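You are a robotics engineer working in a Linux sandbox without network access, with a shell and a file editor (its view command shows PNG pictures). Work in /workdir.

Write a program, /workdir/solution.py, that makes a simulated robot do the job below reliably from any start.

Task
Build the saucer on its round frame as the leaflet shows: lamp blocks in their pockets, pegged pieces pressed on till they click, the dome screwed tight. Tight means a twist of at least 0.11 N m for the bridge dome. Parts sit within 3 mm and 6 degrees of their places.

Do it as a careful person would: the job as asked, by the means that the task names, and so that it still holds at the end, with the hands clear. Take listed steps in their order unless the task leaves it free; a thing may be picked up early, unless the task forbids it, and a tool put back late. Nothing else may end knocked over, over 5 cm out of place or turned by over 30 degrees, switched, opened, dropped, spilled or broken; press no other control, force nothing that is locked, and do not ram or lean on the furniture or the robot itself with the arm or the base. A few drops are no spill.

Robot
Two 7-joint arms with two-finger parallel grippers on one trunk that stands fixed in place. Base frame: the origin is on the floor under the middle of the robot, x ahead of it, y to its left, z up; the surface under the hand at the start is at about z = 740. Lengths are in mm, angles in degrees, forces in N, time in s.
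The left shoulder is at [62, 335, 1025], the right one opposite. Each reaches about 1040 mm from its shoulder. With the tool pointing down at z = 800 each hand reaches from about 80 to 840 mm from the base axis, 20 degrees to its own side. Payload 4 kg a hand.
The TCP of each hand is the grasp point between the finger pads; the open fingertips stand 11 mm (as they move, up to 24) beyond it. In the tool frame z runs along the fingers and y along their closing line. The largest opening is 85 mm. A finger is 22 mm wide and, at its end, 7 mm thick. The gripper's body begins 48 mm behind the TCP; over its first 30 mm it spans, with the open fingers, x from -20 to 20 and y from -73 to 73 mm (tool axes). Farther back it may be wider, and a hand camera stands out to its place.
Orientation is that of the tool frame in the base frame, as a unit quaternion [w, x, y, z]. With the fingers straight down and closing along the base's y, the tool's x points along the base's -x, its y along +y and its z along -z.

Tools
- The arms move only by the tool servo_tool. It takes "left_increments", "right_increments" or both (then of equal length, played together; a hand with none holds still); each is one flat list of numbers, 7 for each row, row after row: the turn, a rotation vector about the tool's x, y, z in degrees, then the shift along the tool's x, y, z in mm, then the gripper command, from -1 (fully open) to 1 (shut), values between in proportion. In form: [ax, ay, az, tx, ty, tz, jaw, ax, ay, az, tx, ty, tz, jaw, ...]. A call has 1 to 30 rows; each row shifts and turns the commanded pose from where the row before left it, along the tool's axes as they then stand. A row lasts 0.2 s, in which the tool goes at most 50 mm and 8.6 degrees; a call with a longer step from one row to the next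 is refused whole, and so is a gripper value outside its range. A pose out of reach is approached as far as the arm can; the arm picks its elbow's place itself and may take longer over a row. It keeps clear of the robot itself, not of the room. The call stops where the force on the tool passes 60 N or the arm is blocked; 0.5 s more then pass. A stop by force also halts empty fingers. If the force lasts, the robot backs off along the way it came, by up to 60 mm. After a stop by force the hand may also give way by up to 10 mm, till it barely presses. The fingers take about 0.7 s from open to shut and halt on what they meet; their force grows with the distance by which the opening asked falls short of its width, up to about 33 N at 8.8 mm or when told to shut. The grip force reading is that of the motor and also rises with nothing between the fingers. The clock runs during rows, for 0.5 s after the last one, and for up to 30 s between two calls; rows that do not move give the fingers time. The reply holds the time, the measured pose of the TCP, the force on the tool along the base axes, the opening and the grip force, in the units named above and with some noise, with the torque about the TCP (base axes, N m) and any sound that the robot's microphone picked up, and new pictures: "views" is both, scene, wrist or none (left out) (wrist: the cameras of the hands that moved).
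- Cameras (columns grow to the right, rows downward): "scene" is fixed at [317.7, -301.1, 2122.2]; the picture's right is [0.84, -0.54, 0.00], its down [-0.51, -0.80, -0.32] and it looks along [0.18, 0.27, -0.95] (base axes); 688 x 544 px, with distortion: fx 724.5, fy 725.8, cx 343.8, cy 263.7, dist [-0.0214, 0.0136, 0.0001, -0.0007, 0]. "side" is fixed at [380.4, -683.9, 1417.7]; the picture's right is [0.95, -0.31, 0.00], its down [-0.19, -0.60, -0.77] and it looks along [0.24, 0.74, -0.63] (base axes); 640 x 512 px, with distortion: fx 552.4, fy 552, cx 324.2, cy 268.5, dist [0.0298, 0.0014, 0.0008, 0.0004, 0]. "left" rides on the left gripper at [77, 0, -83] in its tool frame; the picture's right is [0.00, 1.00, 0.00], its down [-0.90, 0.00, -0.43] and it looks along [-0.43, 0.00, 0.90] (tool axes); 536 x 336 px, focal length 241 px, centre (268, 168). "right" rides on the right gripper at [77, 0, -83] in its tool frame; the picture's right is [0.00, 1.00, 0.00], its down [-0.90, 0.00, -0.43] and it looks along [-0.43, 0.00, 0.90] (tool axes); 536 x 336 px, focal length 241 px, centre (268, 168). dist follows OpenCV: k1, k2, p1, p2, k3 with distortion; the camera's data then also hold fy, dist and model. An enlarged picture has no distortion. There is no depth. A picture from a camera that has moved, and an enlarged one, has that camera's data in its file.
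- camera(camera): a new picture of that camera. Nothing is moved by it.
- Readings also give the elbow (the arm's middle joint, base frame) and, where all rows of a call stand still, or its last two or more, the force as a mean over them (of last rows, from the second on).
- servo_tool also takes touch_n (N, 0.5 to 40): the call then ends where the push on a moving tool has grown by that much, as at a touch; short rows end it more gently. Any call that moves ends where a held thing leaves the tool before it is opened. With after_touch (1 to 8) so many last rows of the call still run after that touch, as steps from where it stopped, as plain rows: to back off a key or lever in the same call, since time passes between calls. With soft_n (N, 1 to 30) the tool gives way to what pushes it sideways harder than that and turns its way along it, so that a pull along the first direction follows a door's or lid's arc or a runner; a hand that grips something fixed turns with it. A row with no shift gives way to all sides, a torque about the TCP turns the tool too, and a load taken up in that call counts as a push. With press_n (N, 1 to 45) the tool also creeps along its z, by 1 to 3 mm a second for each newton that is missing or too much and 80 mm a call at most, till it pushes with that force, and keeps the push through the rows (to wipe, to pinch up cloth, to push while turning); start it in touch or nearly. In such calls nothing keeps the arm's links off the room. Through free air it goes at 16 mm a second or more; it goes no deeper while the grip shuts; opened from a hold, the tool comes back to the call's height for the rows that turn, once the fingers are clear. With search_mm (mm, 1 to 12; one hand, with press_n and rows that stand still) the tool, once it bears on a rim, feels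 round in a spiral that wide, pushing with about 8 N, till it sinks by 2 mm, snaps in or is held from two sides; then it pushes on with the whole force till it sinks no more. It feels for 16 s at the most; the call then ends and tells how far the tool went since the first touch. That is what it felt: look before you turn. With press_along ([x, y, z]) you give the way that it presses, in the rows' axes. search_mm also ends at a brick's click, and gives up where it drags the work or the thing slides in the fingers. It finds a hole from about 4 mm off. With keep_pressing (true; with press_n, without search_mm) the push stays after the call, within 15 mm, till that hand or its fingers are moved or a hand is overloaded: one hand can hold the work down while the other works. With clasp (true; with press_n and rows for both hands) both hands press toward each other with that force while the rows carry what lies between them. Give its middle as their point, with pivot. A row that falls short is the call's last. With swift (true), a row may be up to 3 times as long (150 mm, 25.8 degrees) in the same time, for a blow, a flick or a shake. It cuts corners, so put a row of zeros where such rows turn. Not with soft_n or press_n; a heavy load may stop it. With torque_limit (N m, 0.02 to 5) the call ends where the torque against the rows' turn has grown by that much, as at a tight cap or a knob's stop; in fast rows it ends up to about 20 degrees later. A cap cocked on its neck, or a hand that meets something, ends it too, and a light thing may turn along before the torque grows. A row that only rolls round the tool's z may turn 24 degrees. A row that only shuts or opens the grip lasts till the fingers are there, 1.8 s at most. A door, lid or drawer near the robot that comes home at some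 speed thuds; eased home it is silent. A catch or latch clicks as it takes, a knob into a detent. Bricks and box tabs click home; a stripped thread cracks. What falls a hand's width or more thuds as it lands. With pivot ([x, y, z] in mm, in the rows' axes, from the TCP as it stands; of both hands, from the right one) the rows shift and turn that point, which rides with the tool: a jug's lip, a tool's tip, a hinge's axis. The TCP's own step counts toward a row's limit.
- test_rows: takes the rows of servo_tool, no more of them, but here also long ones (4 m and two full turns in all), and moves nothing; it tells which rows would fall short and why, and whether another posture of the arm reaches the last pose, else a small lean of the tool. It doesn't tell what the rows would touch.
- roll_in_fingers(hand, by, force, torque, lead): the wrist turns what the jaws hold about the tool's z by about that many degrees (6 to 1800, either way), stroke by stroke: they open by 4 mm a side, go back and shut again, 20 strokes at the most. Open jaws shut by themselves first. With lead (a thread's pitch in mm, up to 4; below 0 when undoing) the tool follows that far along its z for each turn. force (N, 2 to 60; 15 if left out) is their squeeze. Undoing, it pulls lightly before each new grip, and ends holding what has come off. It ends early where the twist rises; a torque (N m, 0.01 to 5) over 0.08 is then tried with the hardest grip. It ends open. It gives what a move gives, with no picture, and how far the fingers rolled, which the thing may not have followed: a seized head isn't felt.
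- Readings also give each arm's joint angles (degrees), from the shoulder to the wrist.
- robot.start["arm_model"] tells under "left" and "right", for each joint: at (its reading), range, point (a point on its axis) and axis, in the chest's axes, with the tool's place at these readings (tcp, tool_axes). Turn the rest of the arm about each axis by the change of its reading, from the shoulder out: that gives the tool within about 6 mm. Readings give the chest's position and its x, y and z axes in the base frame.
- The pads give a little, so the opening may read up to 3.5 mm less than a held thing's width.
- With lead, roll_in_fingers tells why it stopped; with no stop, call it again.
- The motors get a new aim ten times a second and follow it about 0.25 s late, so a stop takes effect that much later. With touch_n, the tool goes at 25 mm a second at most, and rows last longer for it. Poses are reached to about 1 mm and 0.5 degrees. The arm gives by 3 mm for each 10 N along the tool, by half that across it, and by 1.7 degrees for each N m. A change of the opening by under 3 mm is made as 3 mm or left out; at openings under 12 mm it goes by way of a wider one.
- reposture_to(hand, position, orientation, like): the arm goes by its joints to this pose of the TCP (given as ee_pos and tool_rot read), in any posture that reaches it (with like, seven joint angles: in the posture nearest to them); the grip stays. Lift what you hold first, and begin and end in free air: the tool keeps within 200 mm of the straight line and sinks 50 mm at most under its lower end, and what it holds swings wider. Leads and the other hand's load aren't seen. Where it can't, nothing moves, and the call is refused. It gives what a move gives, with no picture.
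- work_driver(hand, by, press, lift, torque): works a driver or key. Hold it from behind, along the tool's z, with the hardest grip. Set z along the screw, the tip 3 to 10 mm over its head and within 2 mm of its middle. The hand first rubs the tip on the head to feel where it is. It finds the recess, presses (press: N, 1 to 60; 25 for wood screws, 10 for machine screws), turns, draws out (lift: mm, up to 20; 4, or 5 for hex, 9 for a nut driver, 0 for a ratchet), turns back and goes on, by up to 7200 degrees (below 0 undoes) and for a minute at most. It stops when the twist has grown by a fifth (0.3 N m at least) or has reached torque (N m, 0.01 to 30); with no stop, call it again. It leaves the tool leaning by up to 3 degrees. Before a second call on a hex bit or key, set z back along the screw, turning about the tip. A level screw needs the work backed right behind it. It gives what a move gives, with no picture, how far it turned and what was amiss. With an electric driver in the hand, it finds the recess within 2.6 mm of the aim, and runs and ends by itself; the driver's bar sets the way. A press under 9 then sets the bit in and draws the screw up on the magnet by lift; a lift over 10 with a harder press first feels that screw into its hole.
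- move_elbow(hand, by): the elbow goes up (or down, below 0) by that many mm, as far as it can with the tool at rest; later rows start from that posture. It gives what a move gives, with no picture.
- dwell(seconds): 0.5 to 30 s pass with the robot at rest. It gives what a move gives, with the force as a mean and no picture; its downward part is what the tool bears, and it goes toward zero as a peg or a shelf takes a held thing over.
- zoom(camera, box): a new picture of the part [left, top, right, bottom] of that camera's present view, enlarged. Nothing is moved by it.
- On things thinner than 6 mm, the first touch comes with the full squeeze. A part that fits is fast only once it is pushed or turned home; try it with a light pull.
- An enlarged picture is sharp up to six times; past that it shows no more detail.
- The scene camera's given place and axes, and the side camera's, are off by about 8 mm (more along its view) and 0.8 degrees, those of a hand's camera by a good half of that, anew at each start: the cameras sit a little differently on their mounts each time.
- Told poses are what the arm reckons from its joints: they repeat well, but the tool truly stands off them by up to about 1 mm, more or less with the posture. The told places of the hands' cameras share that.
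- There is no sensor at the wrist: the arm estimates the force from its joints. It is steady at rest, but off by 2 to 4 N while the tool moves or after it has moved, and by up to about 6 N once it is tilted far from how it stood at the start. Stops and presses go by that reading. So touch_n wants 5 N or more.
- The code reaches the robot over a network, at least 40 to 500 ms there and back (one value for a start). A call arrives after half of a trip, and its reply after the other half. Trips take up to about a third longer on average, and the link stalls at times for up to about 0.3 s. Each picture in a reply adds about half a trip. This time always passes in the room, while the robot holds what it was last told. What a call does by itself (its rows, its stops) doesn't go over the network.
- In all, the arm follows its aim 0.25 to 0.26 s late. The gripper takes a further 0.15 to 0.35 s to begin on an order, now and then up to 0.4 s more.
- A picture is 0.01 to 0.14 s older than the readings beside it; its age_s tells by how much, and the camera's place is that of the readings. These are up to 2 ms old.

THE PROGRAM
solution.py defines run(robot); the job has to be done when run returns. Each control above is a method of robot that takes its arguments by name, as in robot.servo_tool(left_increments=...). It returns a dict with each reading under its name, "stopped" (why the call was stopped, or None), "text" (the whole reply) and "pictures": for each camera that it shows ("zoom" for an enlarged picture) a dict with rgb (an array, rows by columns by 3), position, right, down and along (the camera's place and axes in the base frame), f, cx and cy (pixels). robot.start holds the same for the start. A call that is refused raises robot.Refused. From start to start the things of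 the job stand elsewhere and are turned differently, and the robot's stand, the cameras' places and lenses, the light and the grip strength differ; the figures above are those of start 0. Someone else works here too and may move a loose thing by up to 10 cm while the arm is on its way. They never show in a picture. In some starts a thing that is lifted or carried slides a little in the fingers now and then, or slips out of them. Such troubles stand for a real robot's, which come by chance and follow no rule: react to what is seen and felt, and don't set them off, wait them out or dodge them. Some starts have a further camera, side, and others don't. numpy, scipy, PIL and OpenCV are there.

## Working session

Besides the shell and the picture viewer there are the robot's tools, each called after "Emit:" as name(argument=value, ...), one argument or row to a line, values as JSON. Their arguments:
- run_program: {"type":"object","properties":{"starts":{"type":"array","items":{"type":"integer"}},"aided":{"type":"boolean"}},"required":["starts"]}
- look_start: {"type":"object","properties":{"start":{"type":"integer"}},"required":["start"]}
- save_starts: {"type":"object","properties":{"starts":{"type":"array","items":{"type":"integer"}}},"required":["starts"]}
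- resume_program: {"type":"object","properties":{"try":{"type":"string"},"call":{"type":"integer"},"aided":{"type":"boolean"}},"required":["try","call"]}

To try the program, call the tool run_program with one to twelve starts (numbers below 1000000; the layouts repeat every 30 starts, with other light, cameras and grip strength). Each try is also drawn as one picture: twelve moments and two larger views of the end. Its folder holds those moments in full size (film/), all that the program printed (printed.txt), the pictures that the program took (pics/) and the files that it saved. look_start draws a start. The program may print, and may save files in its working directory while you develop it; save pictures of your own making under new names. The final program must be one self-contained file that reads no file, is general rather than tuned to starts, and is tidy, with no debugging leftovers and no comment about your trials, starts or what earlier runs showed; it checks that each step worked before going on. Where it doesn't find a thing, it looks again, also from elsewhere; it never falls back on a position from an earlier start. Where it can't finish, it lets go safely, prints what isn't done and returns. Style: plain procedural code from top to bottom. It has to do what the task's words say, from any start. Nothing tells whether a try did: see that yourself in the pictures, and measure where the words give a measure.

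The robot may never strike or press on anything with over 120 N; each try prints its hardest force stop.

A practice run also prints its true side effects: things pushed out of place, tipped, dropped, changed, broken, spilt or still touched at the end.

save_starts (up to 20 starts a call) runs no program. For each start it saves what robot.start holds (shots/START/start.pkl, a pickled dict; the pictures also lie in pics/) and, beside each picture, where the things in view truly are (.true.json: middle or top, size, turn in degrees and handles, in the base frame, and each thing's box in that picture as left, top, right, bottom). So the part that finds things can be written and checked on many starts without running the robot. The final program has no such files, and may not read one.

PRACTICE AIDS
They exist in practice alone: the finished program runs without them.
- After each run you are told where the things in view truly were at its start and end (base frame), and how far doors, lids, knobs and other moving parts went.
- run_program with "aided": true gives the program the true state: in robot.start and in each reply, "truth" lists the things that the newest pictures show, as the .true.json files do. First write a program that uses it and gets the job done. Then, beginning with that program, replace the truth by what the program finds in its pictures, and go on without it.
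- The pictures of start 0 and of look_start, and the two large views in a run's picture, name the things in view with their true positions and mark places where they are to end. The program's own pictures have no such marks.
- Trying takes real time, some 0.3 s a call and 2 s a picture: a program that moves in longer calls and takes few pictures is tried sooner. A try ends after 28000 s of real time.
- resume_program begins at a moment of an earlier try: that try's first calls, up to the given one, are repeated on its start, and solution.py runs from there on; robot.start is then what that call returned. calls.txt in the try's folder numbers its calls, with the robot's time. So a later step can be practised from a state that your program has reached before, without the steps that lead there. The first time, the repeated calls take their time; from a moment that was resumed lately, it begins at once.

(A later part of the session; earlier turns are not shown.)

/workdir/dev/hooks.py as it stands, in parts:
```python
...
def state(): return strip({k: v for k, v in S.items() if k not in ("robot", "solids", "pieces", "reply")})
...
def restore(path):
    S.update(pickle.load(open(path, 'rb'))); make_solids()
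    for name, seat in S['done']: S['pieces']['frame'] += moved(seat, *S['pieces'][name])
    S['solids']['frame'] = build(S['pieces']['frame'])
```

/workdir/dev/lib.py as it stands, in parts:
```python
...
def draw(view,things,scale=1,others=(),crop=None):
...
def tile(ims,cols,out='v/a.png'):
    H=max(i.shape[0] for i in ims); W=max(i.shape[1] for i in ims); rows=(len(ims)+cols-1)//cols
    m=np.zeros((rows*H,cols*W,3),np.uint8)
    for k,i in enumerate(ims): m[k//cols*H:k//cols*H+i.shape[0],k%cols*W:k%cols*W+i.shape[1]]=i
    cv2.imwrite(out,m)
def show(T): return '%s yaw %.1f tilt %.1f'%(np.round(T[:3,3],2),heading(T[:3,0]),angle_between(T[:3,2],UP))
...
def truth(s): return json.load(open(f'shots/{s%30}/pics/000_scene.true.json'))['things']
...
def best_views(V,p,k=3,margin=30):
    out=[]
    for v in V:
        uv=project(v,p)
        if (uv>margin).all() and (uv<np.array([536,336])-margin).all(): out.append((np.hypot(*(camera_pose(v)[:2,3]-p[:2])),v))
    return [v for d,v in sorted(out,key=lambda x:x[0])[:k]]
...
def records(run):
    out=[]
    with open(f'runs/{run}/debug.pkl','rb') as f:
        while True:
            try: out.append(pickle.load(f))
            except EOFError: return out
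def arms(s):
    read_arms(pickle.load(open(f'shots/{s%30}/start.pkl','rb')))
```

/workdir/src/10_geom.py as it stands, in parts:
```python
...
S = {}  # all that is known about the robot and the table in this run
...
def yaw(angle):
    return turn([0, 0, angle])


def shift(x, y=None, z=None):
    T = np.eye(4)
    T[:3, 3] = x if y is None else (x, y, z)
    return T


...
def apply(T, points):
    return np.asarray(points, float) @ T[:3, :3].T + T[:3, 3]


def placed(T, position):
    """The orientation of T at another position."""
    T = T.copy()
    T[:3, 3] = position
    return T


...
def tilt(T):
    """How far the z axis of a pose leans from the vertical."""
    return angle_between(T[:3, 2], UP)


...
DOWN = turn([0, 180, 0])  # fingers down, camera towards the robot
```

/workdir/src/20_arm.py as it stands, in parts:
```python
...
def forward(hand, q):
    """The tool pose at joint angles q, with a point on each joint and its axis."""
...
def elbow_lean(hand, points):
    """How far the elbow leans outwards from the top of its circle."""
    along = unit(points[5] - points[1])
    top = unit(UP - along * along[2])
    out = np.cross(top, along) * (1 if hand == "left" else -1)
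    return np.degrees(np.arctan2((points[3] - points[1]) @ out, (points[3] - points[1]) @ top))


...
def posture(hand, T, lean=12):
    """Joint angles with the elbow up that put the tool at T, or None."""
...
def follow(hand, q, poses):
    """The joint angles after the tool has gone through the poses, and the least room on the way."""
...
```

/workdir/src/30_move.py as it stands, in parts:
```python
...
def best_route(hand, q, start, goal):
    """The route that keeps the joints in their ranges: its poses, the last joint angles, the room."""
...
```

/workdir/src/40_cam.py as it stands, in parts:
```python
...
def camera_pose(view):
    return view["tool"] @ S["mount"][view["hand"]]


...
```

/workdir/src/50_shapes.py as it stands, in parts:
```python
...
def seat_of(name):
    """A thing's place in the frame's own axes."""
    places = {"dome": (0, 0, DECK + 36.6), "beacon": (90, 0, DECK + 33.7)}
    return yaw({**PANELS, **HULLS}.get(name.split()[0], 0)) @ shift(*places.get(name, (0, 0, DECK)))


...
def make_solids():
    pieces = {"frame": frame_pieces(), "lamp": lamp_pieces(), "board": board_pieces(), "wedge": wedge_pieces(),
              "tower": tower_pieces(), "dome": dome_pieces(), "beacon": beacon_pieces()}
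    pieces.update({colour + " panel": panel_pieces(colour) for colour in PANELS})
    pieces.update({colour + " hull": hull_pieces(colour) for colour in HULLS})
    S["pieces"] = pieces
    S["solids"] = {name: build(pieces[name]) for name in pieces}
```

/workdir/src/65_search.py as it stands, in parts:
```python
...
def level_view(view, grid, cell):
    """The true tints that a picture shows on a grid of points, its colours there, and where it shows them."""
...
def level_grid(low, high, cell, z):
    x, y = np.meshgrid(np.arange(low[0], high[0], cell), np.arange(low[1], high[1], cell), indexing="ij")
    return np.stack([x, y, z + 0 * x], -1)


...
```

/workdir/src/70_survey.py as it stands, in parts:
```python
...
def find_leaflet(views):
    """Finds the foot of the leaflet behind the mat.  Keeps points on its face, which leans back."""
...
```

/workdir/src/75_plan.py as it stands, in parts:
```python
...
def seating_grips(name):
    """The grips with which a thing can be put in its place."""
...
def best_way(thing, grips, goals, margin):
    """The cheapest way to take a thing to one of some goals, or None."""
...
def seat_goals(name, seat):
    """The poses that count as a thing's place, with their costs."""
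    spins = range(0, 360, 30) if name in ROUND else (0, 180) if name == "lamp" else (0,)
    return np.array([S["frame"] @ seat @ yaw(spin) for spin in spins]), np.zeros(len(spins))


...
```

View /workdir/v/a.png

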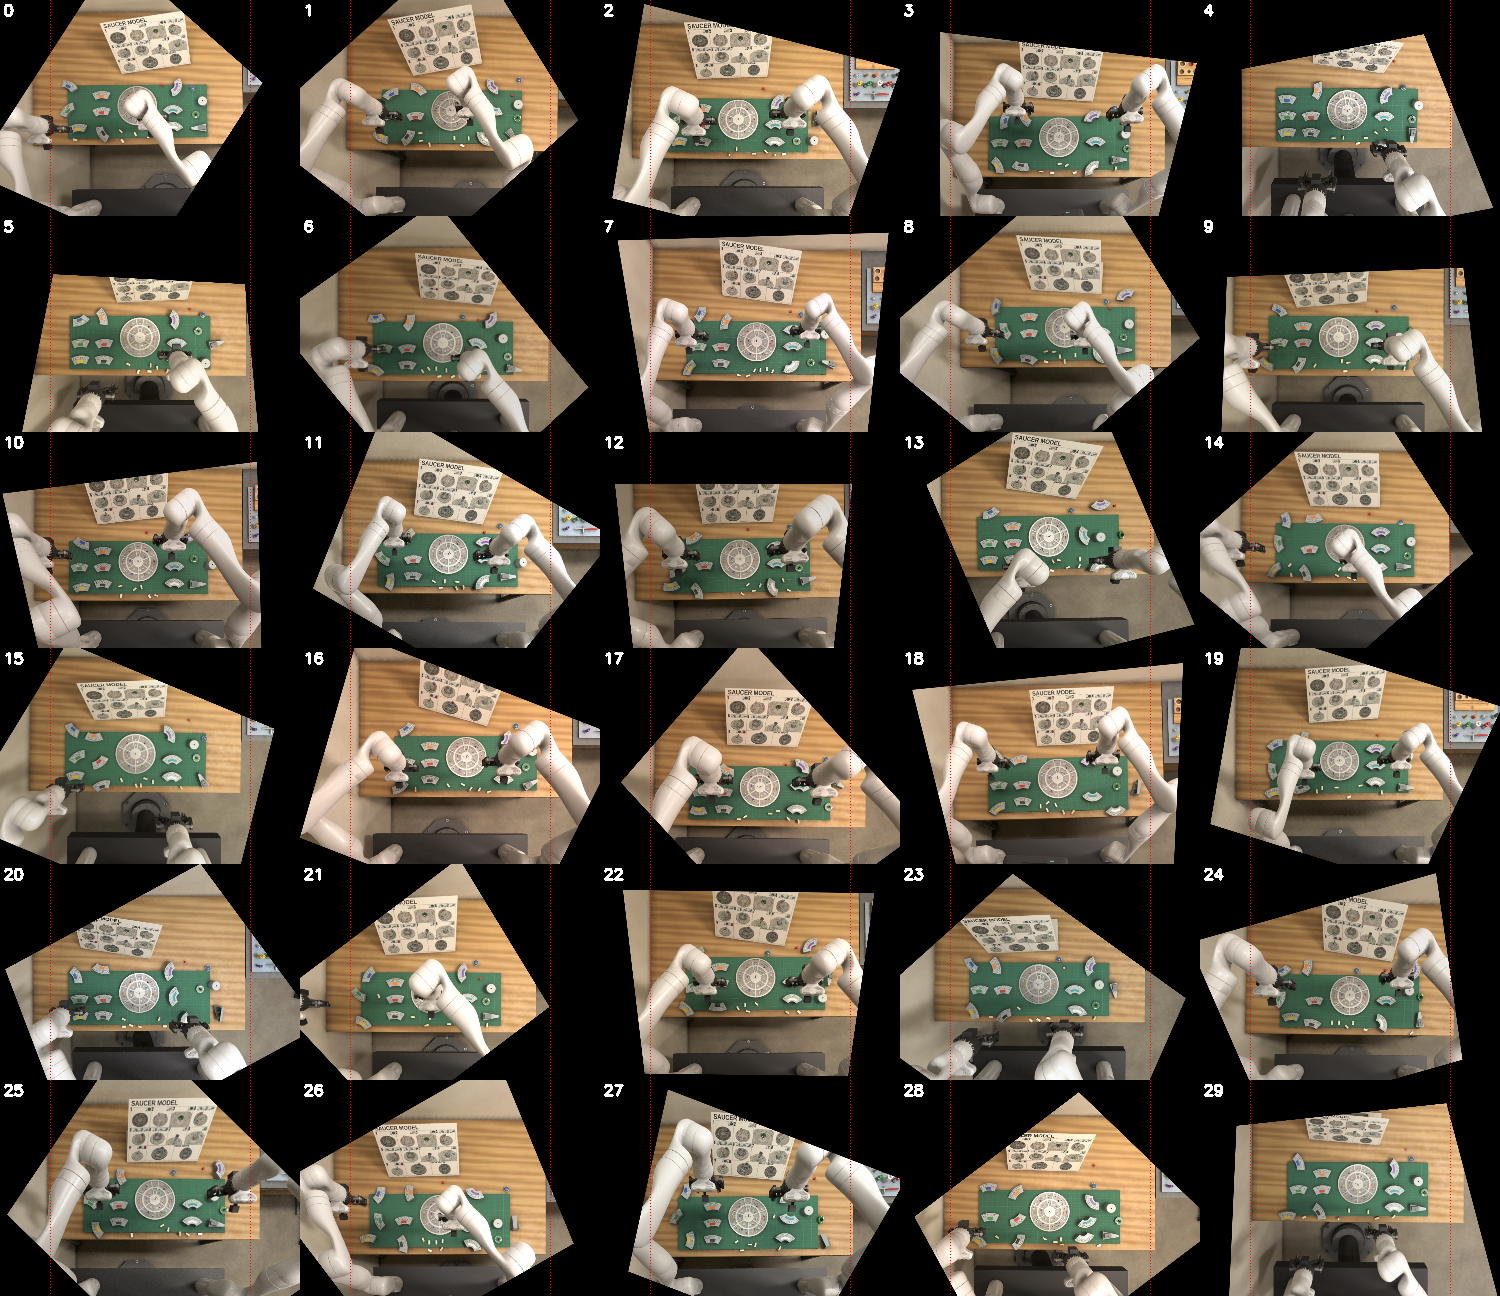

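```bash
cd /workdir/dev && cat only.py; cat > t2.py <<'E'
exec(open('/workdir/dev/lib.py').read())
arms(18); restore('runs/019_start18/cp07.pkl'); arms(18)
print(S['arms']['left']['range'], S['arms']['left']['length'], S['arms']['left']['hand_length'])
R=records('019_start18')
ins=[r for r in R if r[0]=='inspect' and r[1]=='yellow panel']
hand='left'
th=[t for t in S['loose'] if t['name']=='yellow panel'][0]; th['pose']=ins[0][3][0][1]
seat=seat_of('yellow panel')
way=best_way(th,seating_grips('yellow panel'),seat_goals('yellow panel',seat),.7)
T0=placed(yaw(180) @ DOWN, [340, 400, S["table"] + 250])
q=posture(hand,T0)
for T in [v['tool'] for v in ins[0][2]]+[th['pose']@way['pose']@shift(0,0,-45), way['goal']@way['pose']]:
    poses,end,room=best_route(hand,q,forward(hand,q)[0],T)
    for P in poses:
        q=follow(hand,q,[P])[0]; pts=forward(hand,q)[1]
        print(show(P),q.round(),pts[3].round(),round(elbow_lean(hand,pts)))
    print(room)
E
python3 t2.py
```

```text
all_steps=steps
def steps():
    a=all_steps(); first=[x for n in FIRST for x in a if x[0]==n]
    return first+[x for x in a if x[0] not in FIRST]
def run(robot):
    begin(robot); survey()
    for name, seat in steps():
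        if name not in FIRST: break
        checkpoint(name)
        if not install(name, seat): break
    for hand in HANDS: park(hand)
    print("done", [name for name, _ in S["done"]])
[[-175.  175.]
 [-126.  126.]
 [-175.  175.]
 [   2.  145.]
 [-175.  175.]
 [-117.  117.]
 [-175.  175.]] 735.2312798488174 309.50006462034867
[319.8  272.15 853.86] yaw 59.7 tilt 154.7 [   5.   27.  -46.  137.   58.   53. -158.] [ 244.  320. 1403.] 21
7.541578101101322
[342.71 322.51 869.91] yaw 0.2 tilt 176.7 [-50.  37. -74. 126.  43.  55. -51.] [ 210.  527. 1365.] 40
6.823092350102485
[346.84 322.47 845.12] yaw -29.9 tilt 178.5 [-49.  44. -77. 129.  55.  56. -32.] [ 240.  557. 1330.] 48
[350.98 322.44 820.32] yaw -60.0 tilt 179.6 [-48.  51. -78. 132.  65.  58. -12.] [ 269.  579. 1292.] 54
13.420745981467036
[430.55 188.36 800.81] yaw -27.1 tilt 179.8 [-19.  53. -64. 113.  61.  56. -50.] [ 373.  446. 1281.] 48
[510.14  54.28 781.3 ] yaw 5.8 tilt 180.0 [  3.  60. -54.  87.  53.  61. -77.] [ 422.  318. 1238.] 46
13.420746028255962
```

```bash
cd /workdir/dev && cat > t3.py <<'E'
exec(open('/workdir/dev/lib.py').read())
restore('runs/019_start18/cp00.pkl'); arms(18)
R=records('019_start18')
for t in truth(18):
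    if 'lamp' in t['name']: print(t['name'],t['centre'],t['yaw'],t['size'])
f=[r for r in R if r[0]=='found' and r[1]=='lamp'][0]
sol=S['solids']['lamp']
for sc,p in f[2][:24]: print(round(sc,2),apply(p,sol['centre']).round(1),round(tilt(p)))
ims=[]
L=[r for r in R if r[0]=='lifted'][:4]
for r in L: ims.append(draw(r[2],[(sol,r[2]['tool']@r[3])]))
I=[r for r in R if r[0]=='inspect' and r[1]=='lamp'][5]
for v in I[2]: ims.append(draw(v,[(sol,I[3][0][1])]))
V=R[0][1]
for v in best_views(V,np.array([325,-70,755.]),3,5): ims.append(draw(v,[(sol,p) for sc,p in f[2][:12]]))
tile(ims,3)
E
python3 t3.py
```

```text
window lamp block [356.0, 65.0, 756.0] 0.0 [24.0, 9.0, 13.0]
window lamp block [376.0, 23.0, 756.0] 131.0 [24.0, 9.0, 13.0]
window lamp block [333.0, 26.0, 756.0] 26.0 [24.0, 9.0, 13.0]
window lamp block [319.0, -70.0, 752.0] 19.0 [24.0, 9.0, 13.0]
window lamp block [361.0, -26.0, 756.0] -157.0 [24.0, 9.0, 13.0]
window lamp block [319.0, -126.0, 752.0] -38.0 [24.0, 9.0, 13.0]
0.8 [356.3  66.  756.2] 1
0.79 [361.2 -24.9 755.5] 1
0.74 [376.3  22.9 757.7] 1
0.73 [374.7  25.  757.7] 0
0.73 [332.9  29.2 752.8] 1
0.71 [361.3 -24.7 755. ] 108
0.65 [356.3  66.2 756.3] 104
0.65 [361.7 -25.1 756.6] 123
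0.64 [ 319.8 -125.   747.4] 95
0.63 [372.4  21.6 757.4] 107
0.58 [ 318.3 -125.5  743.4] 87
0.57 [375.2  23.5 761.9] 34
0.57 [375.5  24.1 756. ] 93
0.57 [356.4  63.6 760.7] 110
0.56 [354.6  61.8 754. ] 88
0.55 [356.8  64.7 759.8] 129
0.52 [332.6  31.3 750.1] 105
0.52 [360.9 -28.9 756.4] 95
0.51 [376.5  22.9 760.2] 88
0.49 [330.5  25.4 751.9] 91
0.49 [328.8  25.  751.9] 146
0.48 [379.4  26.7 762.5] 91
0.47 [354.5 -20.5 759.9] 87
0.47 [ 324.8 -132.6  757.6] 104
```

View /workdir/v/a.png

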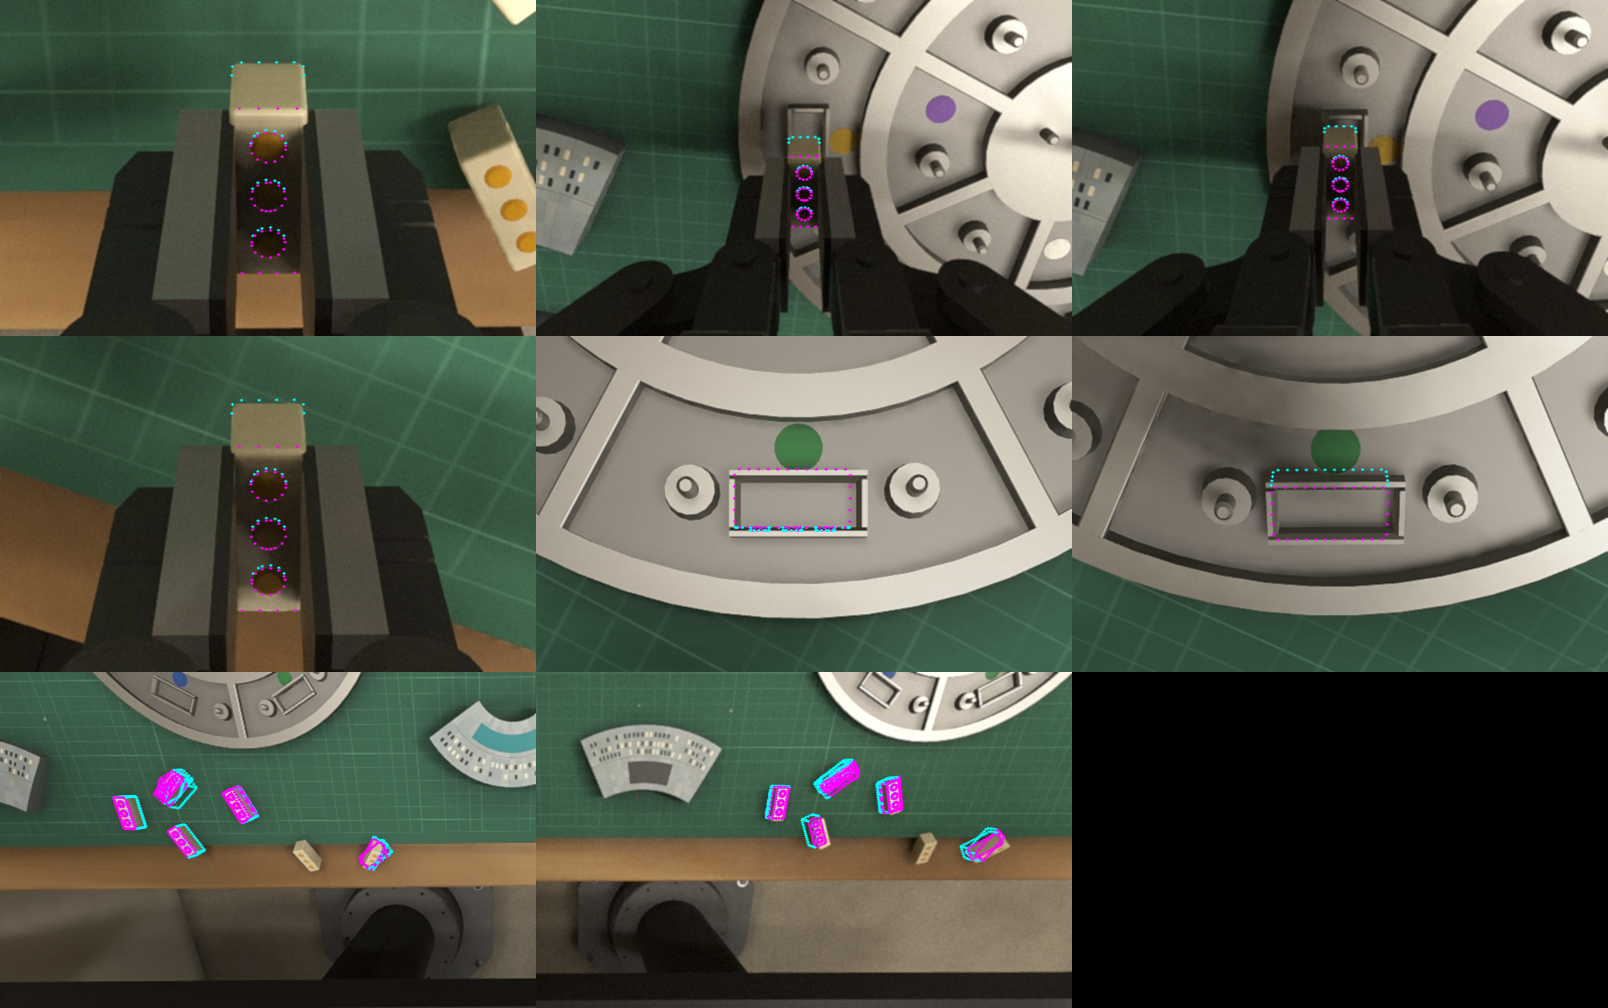

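```bash
cd /workdir/dev && cat > t3.py <<'E'
exec(open('/workdir/dev/lib.py').read())
restore('runs/019_start22/cp00.pkl'); arms(22)
R=records('019_start22')
for t in truth(22):
    if 'purple' in t['name'] or 'beacon' in t['name']: print(t['name'],t['centre'],t['yaw'],t['size'])
print(S['mat'], S['leaflet'][[0,-1]])
ims=[]
sol=S['solids']['purple hull']
I=[r for r in R if r[0]=='inspect' and r[1]=='purple hull']
print(len(I))
for r in I[:2]:
  print([round(f[0],2) for f in r[3]])
  for v in r[2]: ims.append(draw(v,[(sol,r[3][0][1])]))
V=R[0][1]
f=[r for r in R if r[0]=='found' and r[1]=='purple hull'][0]
for sc,p in f[2][:24]: print(round(sc,2),apply(p,sol['centre']).round(1),round(tilt(p)))
for v in best_views(V,np.array([811,-366,755.]),2,5): ims.append(draw(v,[(sol,p) for sc,p in f[2][:1]]))
restore('runs/019_start26/state.pkl') if os.path.exists('runs/019_start26/state.pkl') else 0
R=records('019_start26'); S['done']=[]; make_solids()
C=[r for r in R if r[0]=='calib']
print([round(r[3],2) for r in C])
for r in C[:6]: ims.append(draw(r[1],[(S['solids']['frame'],r[2])]))
tile(ims,3)
E
python3 t3.py; head -8 ../runs/019_start26/printed.txt;  head -30 ../runs/019_start22/printed.txt | cut -c1-150
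```

```text
purple band hull piece [811.0, -366.0, 754.0] -112.0 [65.0, 109.0, 28.0]
{'pose': array([[  1.  ,  -0.  ,  -0.  , 587.34],
       [  0.  ,   1.  ,   0.  , -40.  ],
       [  0.  ,  -0.  ,   1.  , 749.59],
       [  0.  ,   0.  ,   0.  ,   1.  ]]), 'half': array([159.5, 419.5])} [[ 792.67 -381.21  739.65]
 [1025.45  336.42 1007.92]]
33
[np.float64(0.56), np.float64(0.56), np.float64(0.3)]
[np.float64(0.57), np.float64(0.57)]
0.57 [ 785.9 -352.   753.8] 1
[np.float64(0.27), np.float64(0.27), np.float64(0.27), np.float64(0.29), np.float64(0.27), np.float64(0.33), np.float64(0.89), np.float64(0.88)]
    frame 0.58 [465.6, 56.78, 748.48] -0.16
the frame could not be measured
Not done: lamp, lamp, lamp, lamp, lamp, lamp, board, yellow panel, blue panel, red panel, black panel, orange panel, green panel, teal hull, white hull, purple hull, wedge, tower, dome, beacon
    frame 0.61 [619.76, -43.64, 753.52] 0.07
    left 7 [-3.78, 3.13, -0.51, -0.2, 0.21, 0.29, -0.37, 3.44, 0.43, 0.04, -0.0, -0.12] 0.49
    right 8 [-0.01, -1.97, 6.33, -0.26, -0.48, 0.01, 0.47, -0.41, -0.77, -0.04, 0.01, 0.08] 0.33
    found yellow panel 0.91 [434.81, 375.21, 751.24] 11.23
    found blue panel 0.87 [768.78, 307.81, 749.92] 6.48
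    found red panel 0.87 [586.82, 170.78, 755.2] 1.64
    found orange panel 0.8 [684.15, 171.0, 756.41] 1.35
    found green panel 0.88 [564.43, 330.91, 758.69] 2.23
    found teal hull 0.94 [589.89, -255.85, 764.18] 0.33
    inspect purple hull right 0.56 [0.56, 0.3] [786.15, -351.93, 752.56] 0.48
    found black panel 0.91 [442.61, 185.86, 755.52] 1.11
    found white hull 0.91 [490.51, -255.8, 764.03] 1.66
    found tower 0.87 [491.85, -431.9, 768.76] 0.35
    found board 0.94 [571.58, -378.93, 759.3] 0.32
    found dome 0.75 [771.1, -114.08, 745.27] 4.57
    inspect beacon right 0.53 [0.53, 0.52, 0.51, 0.51, 0.32, 0.31, 0.31, 0.31] [413.5, -301.02, 743.41] 85.96
    inspect beacon right 0.35 [0.35, 0.34, 0.34, 0.33, 0.32, 0.31, 0.3, 0.29] [418.7, -227.6, 749.39] 43.17
    inspect beacon right 0.44 [0.44, 0.44, 0.38, 0.35, 0.33, 0.32] [418.19, 9.21, 745.19] 87.4
    found wedge 0.88 [622.66, -484.04, 761.55] 11.75
    inspect lamp right 0.91 [0.91, 0.9, 0.65, 0.58, 0.55, 0.52, 0.47, 0.46] [436.48, 65.23, 755.77] 0.55
    mat 0.8 [-0.75, -0.0, -0.07]
    found lamp 0.93 [436.49, 65.23, 755.76] 0.64
    inspect lamp right 0.94 [0.94, 0.94, 0.61, 0.53, 0.49, 0.48, 0.48, 0.46] [412.47, -230.36, 746.39] 0.26
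    mat 0.92 [0.25, 0.0, 0.07]
    found lamp 0.9 [412.47, -230.36, 746.4] 0.0
    inspect lamp right 0.86 [0.86, 0.85, 0.63, 0.58, 0.57, 0.54, 0.5, 0.47] [455.58, 22.23, 755.46] 0.85
    found lamp 0.86 [455.58, 22.23, 755.46] 0.0
    inspect lamp right 0.9 [0.9, 0.9, 0.78, 0.6, 0.51, 0.49, 0.46, 0.45] [418.83, 6.05, 745.83] 0.25
    mat 0.88 [-0.17, -0.0, -0.07]
    found lamp 0.81 [418.83, 6.05, 745.83] 0.0
```

View /workdir/v/a.png

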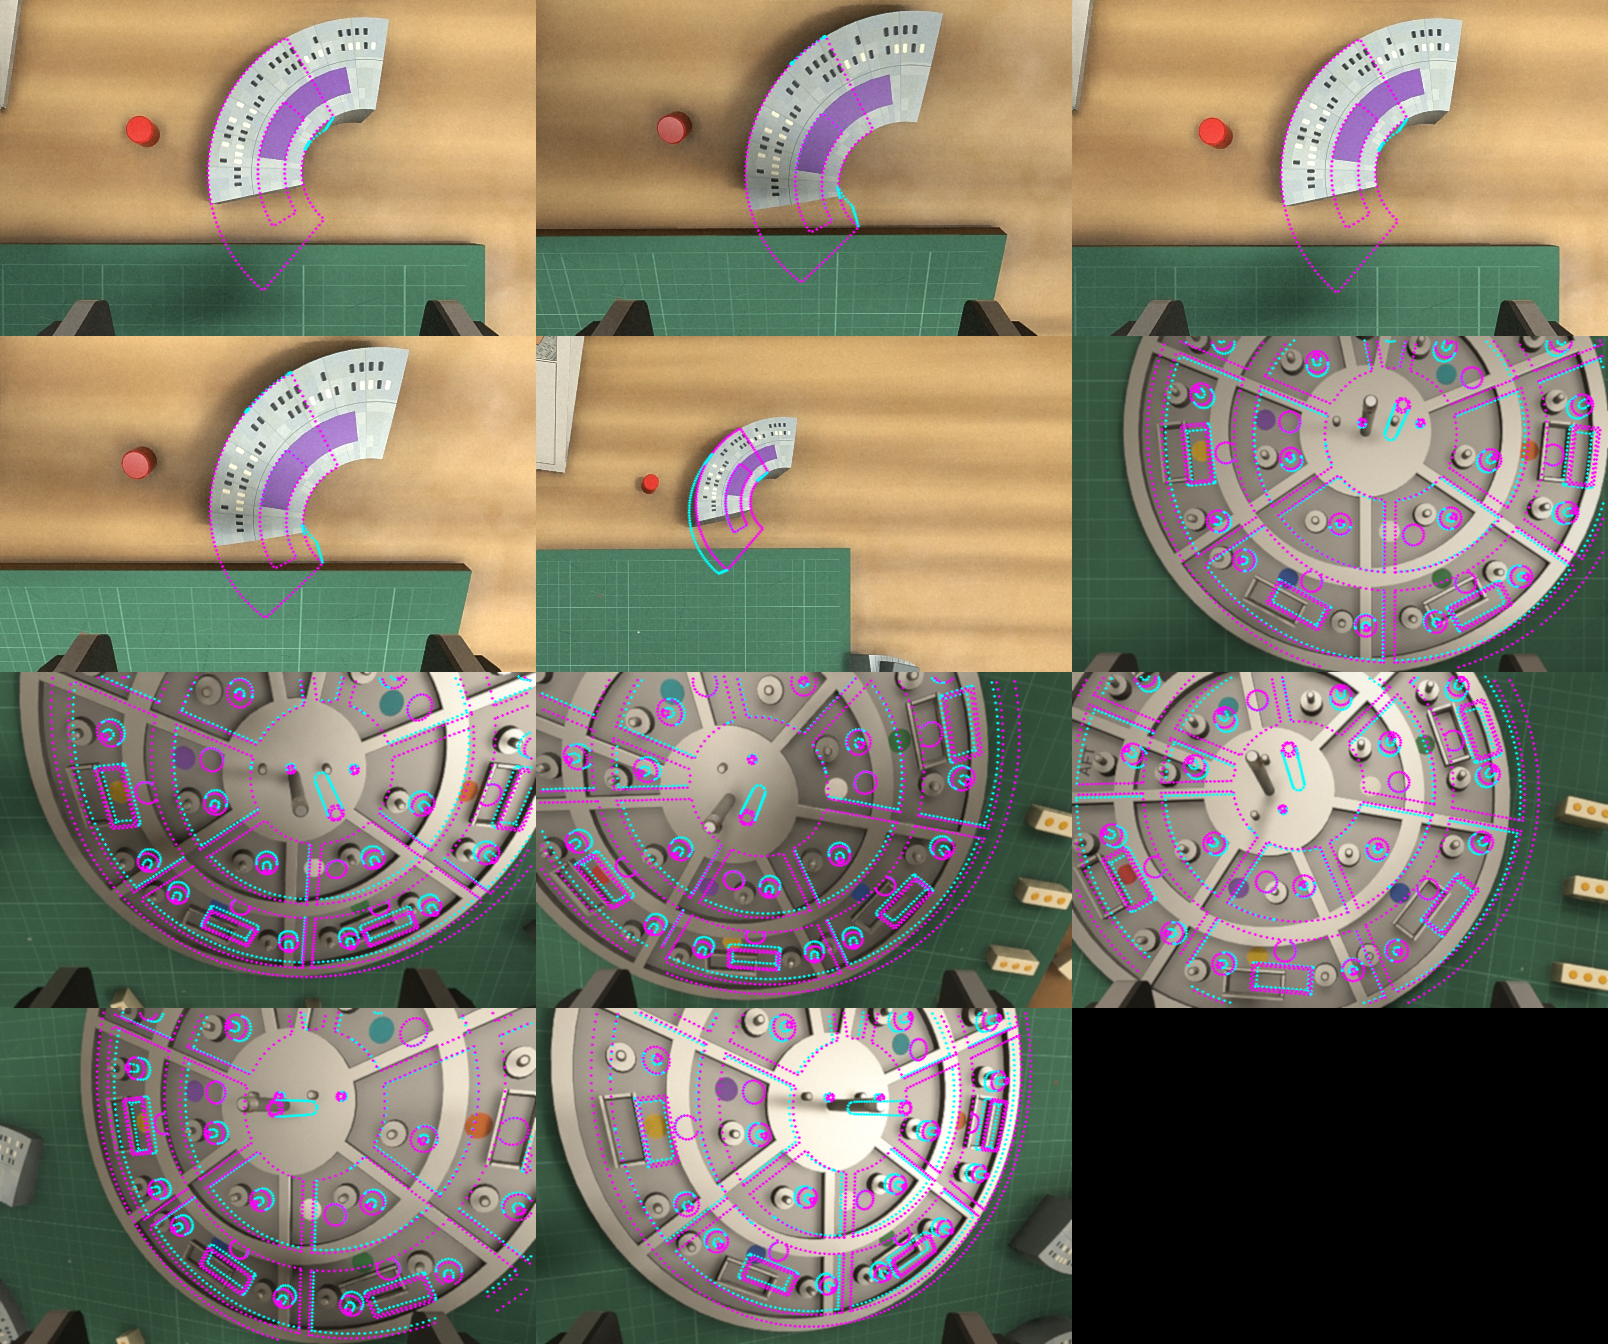

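```bash
cd /workdir/dev && cat > t4.py <<'E'
exec(open('/workdir/dev/lib.py').read())
ims=[]
for s in (0,5,15,18,20,21,22,23,24,28,29):
    restore(f'runs/019_start{s}/cp00.pkl')
    V=records(f'019_start{s}')[0][1]
    grid=level_grid((500,-680),(1100,680),2.0,S['table'])
    im=np.zeros(grid.shape,np.uint8); nearest=np.full(grid.shape[:2],np.inf)
    for view in V:
        seen,rgb,shown=level_view(view,grid,2.0)
        off=np.where(shown,np.linalg.norm(grid-camera_pose(view)[:3,3],axis=2),np.inf)
        im[off<nearest]=rgb[off<nearest][:,::-1]; nearest=np.minimum(off,nearest)
    if len(sys.argv)>1: find_leaflet(V)
    L=S['leaflet']; 
    for p in L[L[:,2]<S['table']+1]: cv2.circle(im,(int((p[1]+680)/2),int((p[0]-500)/2)),1,(255,0,255),-1)
    im=im[::-1,::-1].copy(); cv2.putText(im,str(s),(3,15),0,.5,(255,255,255),2)
    ims.append(cv2.resize(im,None,fx=.75,fy=.75))
tile(ims,3)
E
python3 t4.py
```

```text
(no output)
```

View /workdir/v/a.png

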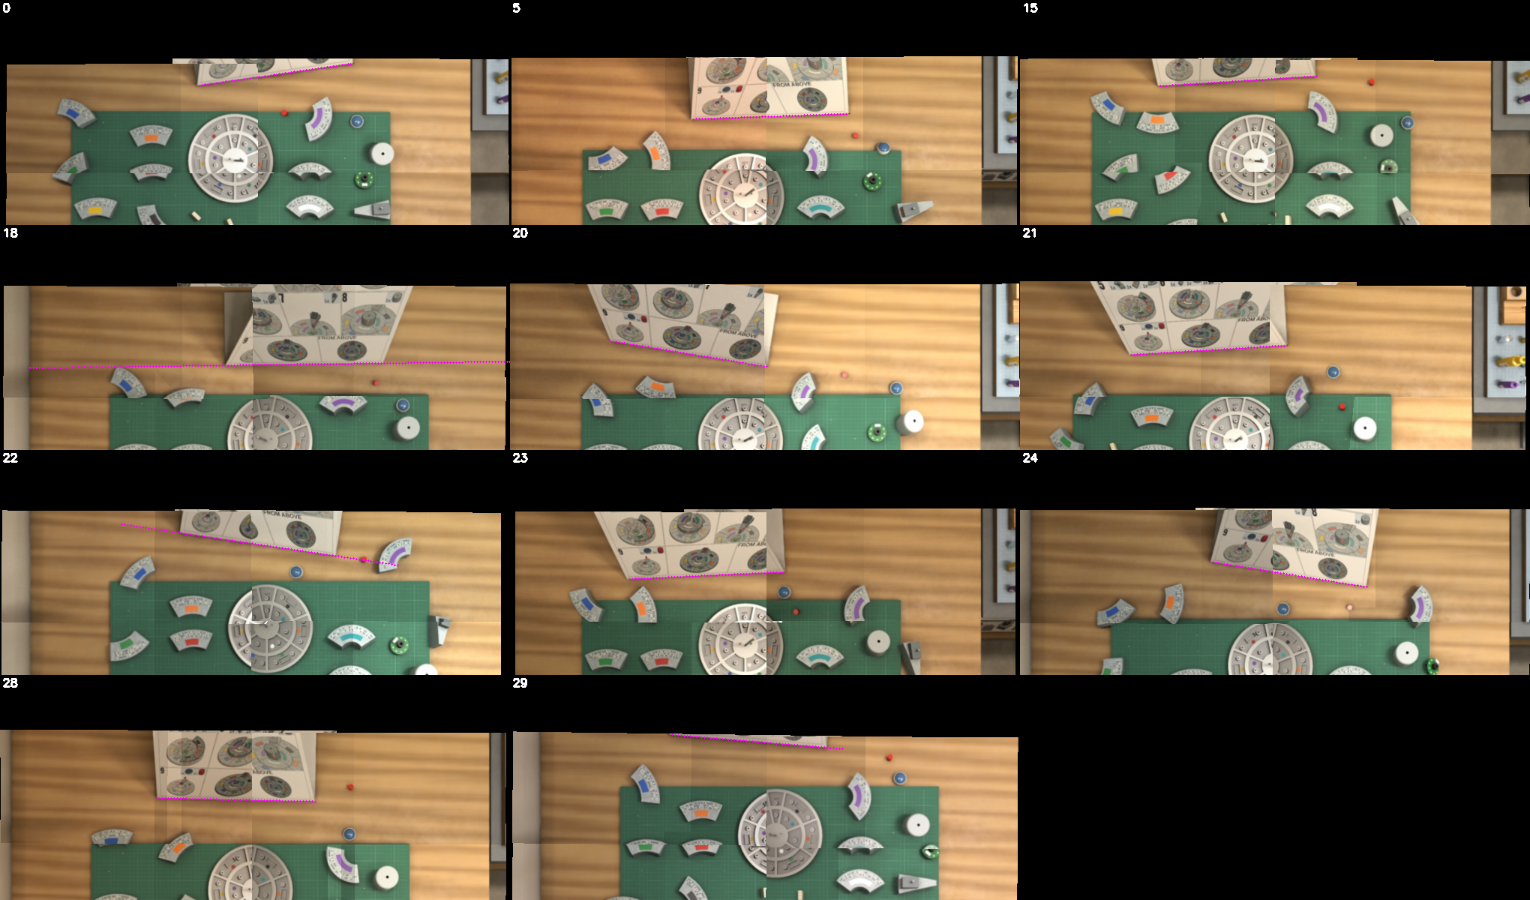

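```bash
cd /workdir && awk '/^13 teal hull/,0' runs/019_start23/printed.txt | cut -c1-190 | head -110; awk '/^14 white hull/,/^15/' runs/019_start21/printed.txt | cut -c1-190 | head -50
```

```text
13 teal hull t 1217.9 cpu 184
    inspect teal hull right 0.92 [0.92, 0.92, 0.44, 0.44] [541.17, -155.42, 762.94] 0.59
    sits 180.1 -8.36 67.81
    pregrasp right 0.0 61.2 0.11 0.95 [0.16, 0.3, -0.04]
    down None [0.44, 0.85, 0.58] [0.0, 1.3, 2.5]
    gap 45.2 45.2 [-0.4, 1.6, 2.5]
    held 45.2 0.84 [0.25, -0.11, -0.07] [0.69, -0.15, 0.05]
    held 45.2 0.87 [-0.13, -0.06, 0.14] [0.04, 0.05, -0.15]
    frame 0.86 [-0.37, -0.37, -0.04] -0.01
    align 1.52 30.8 0.43
    held 45.2 0.86 [0.01, 0.06, -0.05] [-0.12, -0.13, -0.09]
    frame 0.84 [0.24, -0.19, -0.27] -0.04
    align 0.83 17.97 0.29
    touch True [-0.33, 0.27, 5.38] [-1.2, -0.2, 3.5] [] 1257.2
    press ['the right tool went since the first touch: [0.3, -0.1, -5.1]', 'heard: snap'] [0.1, -0.2, 3.3] 45.2 1261.4
    end [0.37, 0.07, -0.42]
    frame 0.86 [0.01, -0.2, -0.06] 0.04
    placed 0.93
    sits 0.27 -0.34 0.95
14 white hull t 1267.5 cpu 185
    inspect white hull right 0.94 [0.94, 0.94, 0.55, 0.55] [420.4, -171.64, 762.95] 0.56
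    mat 0.97 [-0.93, -0.0, -0.06]
    sits 253.84 -8.0 162.17
    pregrasp right 0.0 61.2 0.16 0.95 [0.11, 0.03, -0.09]
    down None [-0.14, 0.51, -0.73] [-1.7, -1.1, 0.7]
    gap 45.2 45.2 [-0.1, -1.3, 4.4]
    held 45.2 0.83 [-0.19, 0.02, 0.38] [0.24, 0.02, 0.72]
    held 45.2 0.89 [-0.01, -0.04, 0.06] [-0.25, -0.2, -0.18]
    frame 0.87 [-0.16, 0.45, -0.02] 0.05
    align 0.32 29.05 0.69
    held 45.2 0.89 [-0.06, -0.0, 0.0] [0.06, -0.06, 0.01]
    frame 0.87 [0.01, -0.08, -0.02] -0.01
    align 0.41 17.5 0.31
    touch True [0.29, 0.28, 4.98] [1.0, 0.7, 2.7] [] 1303.6
    press ['the right tool went since the first touch: [-1.5, -1.3, -1.4]'] [1.1, 1.2, 0.3] 45.2 1311.5
    end [-1.21, -0.92, 3.28]
    held 45.2 0.89 [0.03, -0.03, -0.04] [0.26, 0.94, 0.12]
    held 45.2 0.89 [-0.0, -0.04, 0.02] [0.2, -0.08, -0.09]
    frame 0.87 [0.15, 0.04, -0.2] -0.03
    align 1.13 19.32 1.26
    held 45.2 0.9 [0.07, 0.01, -0.06] [-0.12, 0.1, 0.04]
    frame 0.88 [-0.09, -0.04, 0.13] 0.02
    align 0.25 17.98 0.4
    touch True [-0.3, 0.97, 5.3] [1.1, -0.7, 3.4] [] 1323.3
    press ['the right tool went since the first touch: [-1.6, -2.7, 0.7]'] [10.7, -1.7, 6.5] 45.2 1340.8
    end [-2.1, -1.53, 5.8]
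white hull: it can't be lifted
    inspect white hull right 0.91 [0.91, 0.91, 0.56, 0.55] [526.78, 64.99, 774.23] 5.44
    sits 5.46 3.4 10.37
    pregrasp left 0.0 54.2 5.63 0.92 [0.42, 0.26, 0.49]
    down None [0.22, -0.24, -0.68] [1.4, -1.6, 0.6]
    gap 45.2 45.2 [1.4, -1.6, 0.7]
    press ['the left tool went since the first touch: [0.7, 1.3, -2.0]'] [3.2, 1.0, 4.5] 45.2 1393.4
    frame 0.86 [-1.82, -0.01, 0.83] 0.18
    placed 0.76
    sits 3.8 -0.28 2.49
white hull: it does not sit right
    frame 0.69 [568.46, 59.47, 749.53] 0.27
    found purple hull 0.96 [679.55, -242.51, 761.94] 1.61
    inspect white hull right 0.39 [0.39, 0.37, 0.35, 0.33] [558.75, -297.13, 762.74] 6.04
    found tower 0.88 [571.09, -296.23, 768.3] 0.22
    found dome 0.73 [719.64, -57.26, 746.32] 7.63
    found beacon 0.76 [668.22, -91.37, 755.42] 1.48
    found wedge 0.91 [543.28, -387.5, 762.58] 14.07
    inspect white hull right 0.92 [0.92, 0.92, 0.51, 0.5] [528.97, 65.74, 770.41] 0.73
    found white hull 0.8 [528.94, 65.69, 770.39] 0.72
    inspect white hull right 0.93 [0.93, 0.93, 0.69, 0.53] [528.97, 65.76, 770.86] 0.75
    sits 8.37 0.42 11.35
    pregrasp left 8.0 51.2 0.83 0.87 [-0.02, 0.22, 0.56]
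    down None [0.13, 1.49, 0.02] [0.9, -0.7, -0.6]
    gap 44.9 45.2 [0.3, -0.9, -1.1]
    press ['the left tool went since the first touch: [0.8, 2.5, -0.5]'] [2.3, -0.4, 6.6] 44.9 1504.7
    frame 0.85 [0.86, 0.23, 1.3] 0.25
    placed 0.53
    sits 2.02 -2.0 2.39
white hull: it does not sit right
    inspect white hull left 0.92 [0.92, 0.92, 0.54, 0.54] [528.0, 68.45, 771.48] 0.55
    sits 9.61 -0.26 11.89
    pregrasp left 4.0 51.2 0.65 0.87 [-0.41, -0.3, 0.11]
    down None [0.12, -0.3, -0.82] [1.1, -2.1, -1.6]
    gap 44.9 45.2 [1.1, -2.0, -1.5]
    press ['the left tool went since the first touch: [2.6, 2.9, 0.1]'] [-8.3, 1.1, 9.6] 44.9 1550.9
    frame 0.84 [0.21, 0.1, 0.06] 0.28
    placed 0.48
white hull: it does not sit right
    frame 0.71 [569.13, 59.78, 749.63] 0.46
    found purple hull 0.96 [679.39, -242.33, 762.12] 1.52
    inspect white hull right 0.39 [0.39, 0.37, 0.36, 0.34] [558.83, -296.78, 762.31] 7.28
    found tower 0.86 [571.09, -295.97, 768.44] 0.17
    found dome 0.74 [720.26, -56.72, 744.93] 3.11
    found beacon 0.75 [668.54, -91.21, 755.32] 2.85
    found wedge 0.91 [543.13, -387.01, 762.98] 14.24
    inspect white hull right 0.93 [0.93, 0.93, 0.57, 0.52] [530.1, 69.8, 770.69] 0.54
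    found white hull 0.8 [530.1, 69.77, 770.7] 0.59
    inspect white hull right 0.93 [0.93, 0.93, 0.57, 0.52] [530.22, 69.82, 771.03] 0.65
    sits 11.98 0.59 11.15
    pregrasp left 4.0 51.2 0.73 0.9 [0.38, 0.09, 0.44]
    down None [0.61, 0.04, 0.56] [1.9, -0.3, -1.6]
    gap 44.9 45.2 [1.5, 0.1, -2.0]
    press ['the left tool went since the first touch: [-3.2, 1.0, -0.8]'] [-0.7, -2.5, 5.4] 44.9 1662.1
    frame 0.86 [0.71, 0.39, 1.2] 0.45
    placed 0.72
    sits 1.16 -0.59 0.61
15 purple hull t 1669.6 cpu 210
    inspect purple hull right 0.94 [0.94, 0.94, 0.46, 0.45] [678.86, -242.29, 762.87] 0.59
    mat 0.89 [0.62, 1.43, -0.1]
    sits 356.34 -8.75 5.94
    pregrasp right 0.0 61.2 0.36 0.94 [0.05, 0.09, -0.12]
    down None [0.2, -0.81, 1.31] [-1.2, 0.2, 2.2]
    gap 45.2 45.2 [-1.3, 0.2, 1.6]
14 white hull t 797.9 cpu 68
    inspect white hull right 0.91 [0.91, 0.91, 0.55, 0.55] [376.7, -85.68, 762.47] 0.79
    mat 0.95 [-0.81, 0.0, -0.09]
    sits 218.8 -8.57 16.77
    pregrasp left 0.0 61.2 0.16 0.93 [0.13, -0.16, 0.59]
    down None [0.25, -0.34, 1.52] [0.1, 0.1, -0.9]
    gap 45.1 45.2 [-0.1, 0.2, -0.9]
    held 45.1 0.95 [0.05, 0.08, 0.26] [0.2, -0.22, -0.03]
    held 44.7 0.74 [0.42, 0.15, -0.03] [0.0, 0.31, -0.26]
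    frame 0.89 [-0.04, -0.36, 0.57] -0.2
    align 1.0 31.34 0.5
    held 44.7 0.78 [0.33, -0.01, -0.06] [0.06, -0.09, -0.43]
    frame 0.88 [-0.16, -0.12, 0.16] -0.21
    align 0.73 18.25 0.4
    touch True [-0.39, -0.34, 5.84] [-0.3, -0.4, 1.2] [] 830.7
    press ['the left tool went since the first touch: [3.9, 3.8, -7.2]'] [-0.5, 0.1, 3.2] 44.7 844.0
    end [3.61, 3.16, -1.56]
    held 44.7 0.75 [0.43, 0.04, -0.95] [-0.17, 0.8, -0.53]
    held 44.7 0.78 [0.53, -0.06, -0.34] [-0.06, -0.11, -0.45]
    frame 0.88 [0.12, -0.08, -0.1] -0.2
    align 1.47 16.91 0.99
    held 44.7 0.78 [0.07, 0.02, -0.04] [0.0, 0.04, -0.02]
    frame 0.87 [-0.32, 0.11, -0.04] -0.23
    align 0.62 17.93 0.67
    touch True [0.68, 0.05, 5.22] [0.3, -1.0, 2.0] [] 853.1
    press ['the left tool went since the first touch: [-1.1, 0.5, -5.8]'] [-0.6, 0.4, 2.2] 44.7 858.9
    end [-0.42, 0.75, -0.58]
    held 44.7 0.72 [-0.28, -0.03, -0.38] [0.58, 0.98, 0.3]
    held 44.7 0.73 [0.03, -0.03, -0.06] [0.19, 0.16, 0.06]
    frame 0.88 [0.15, -0.03, 0.03] -0.22
white hull: it has slid too far in the fingers
    lowered None [-0.34, -0.21, 0.91] [0.3, -1.9, 4.2] 2.04 0.0
    inspect white hull right 0.95 [0.95, 0.95, 0.55, 0.55] [374.54, -81.78, 762.63] 0.38
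    mat 0.93 [0.24, 0.0, -0.13]
    sits 215.84 -9.01 11.21
    pregrasp left 0.0 61.2 0.16 0.93 [-0.15, 0.3, 0.63]
    down None [-0.23, -0.13, -0.28] [0.5, -1.3, 0.8]
    gap 45.1 45.2 [0.4, -1.3, 0.9]
    held 45.1 0.93 [-0.02, 0.07, -0.14] [0.19, -0.15, -0.02]
    held 45.1 0.91 [0.08, 0.02, -0.06] [-0.08, 0.19, -0.03]
    frame 0.89 [0.18, -0.17, -0.04] -0.21
    align 1.06 30.65 0.34
    held 45.1 0.92 [0.03, -0.0, -0.01] [0.03, 0.0, -0.05]
    frame 0.88 [-0.13, 0.03, 0.14] -0.21
    align 0.55 17.99 0.25
    touch True [0.17, -0.2, 5.3] [0.8, -0.4, 2.8] [] 912.3
    press ['the left tool went since the first touch: [-0.2, -0.1, -5.5]', 'heard: snap'] [0.3, -0.3, 3.3] 45.1 915.8
    end [0.07, -0.2, -0.6]
    frame 0.91 [-0.09, 0.15, 0.15] -0.16
    placed 0.94
```

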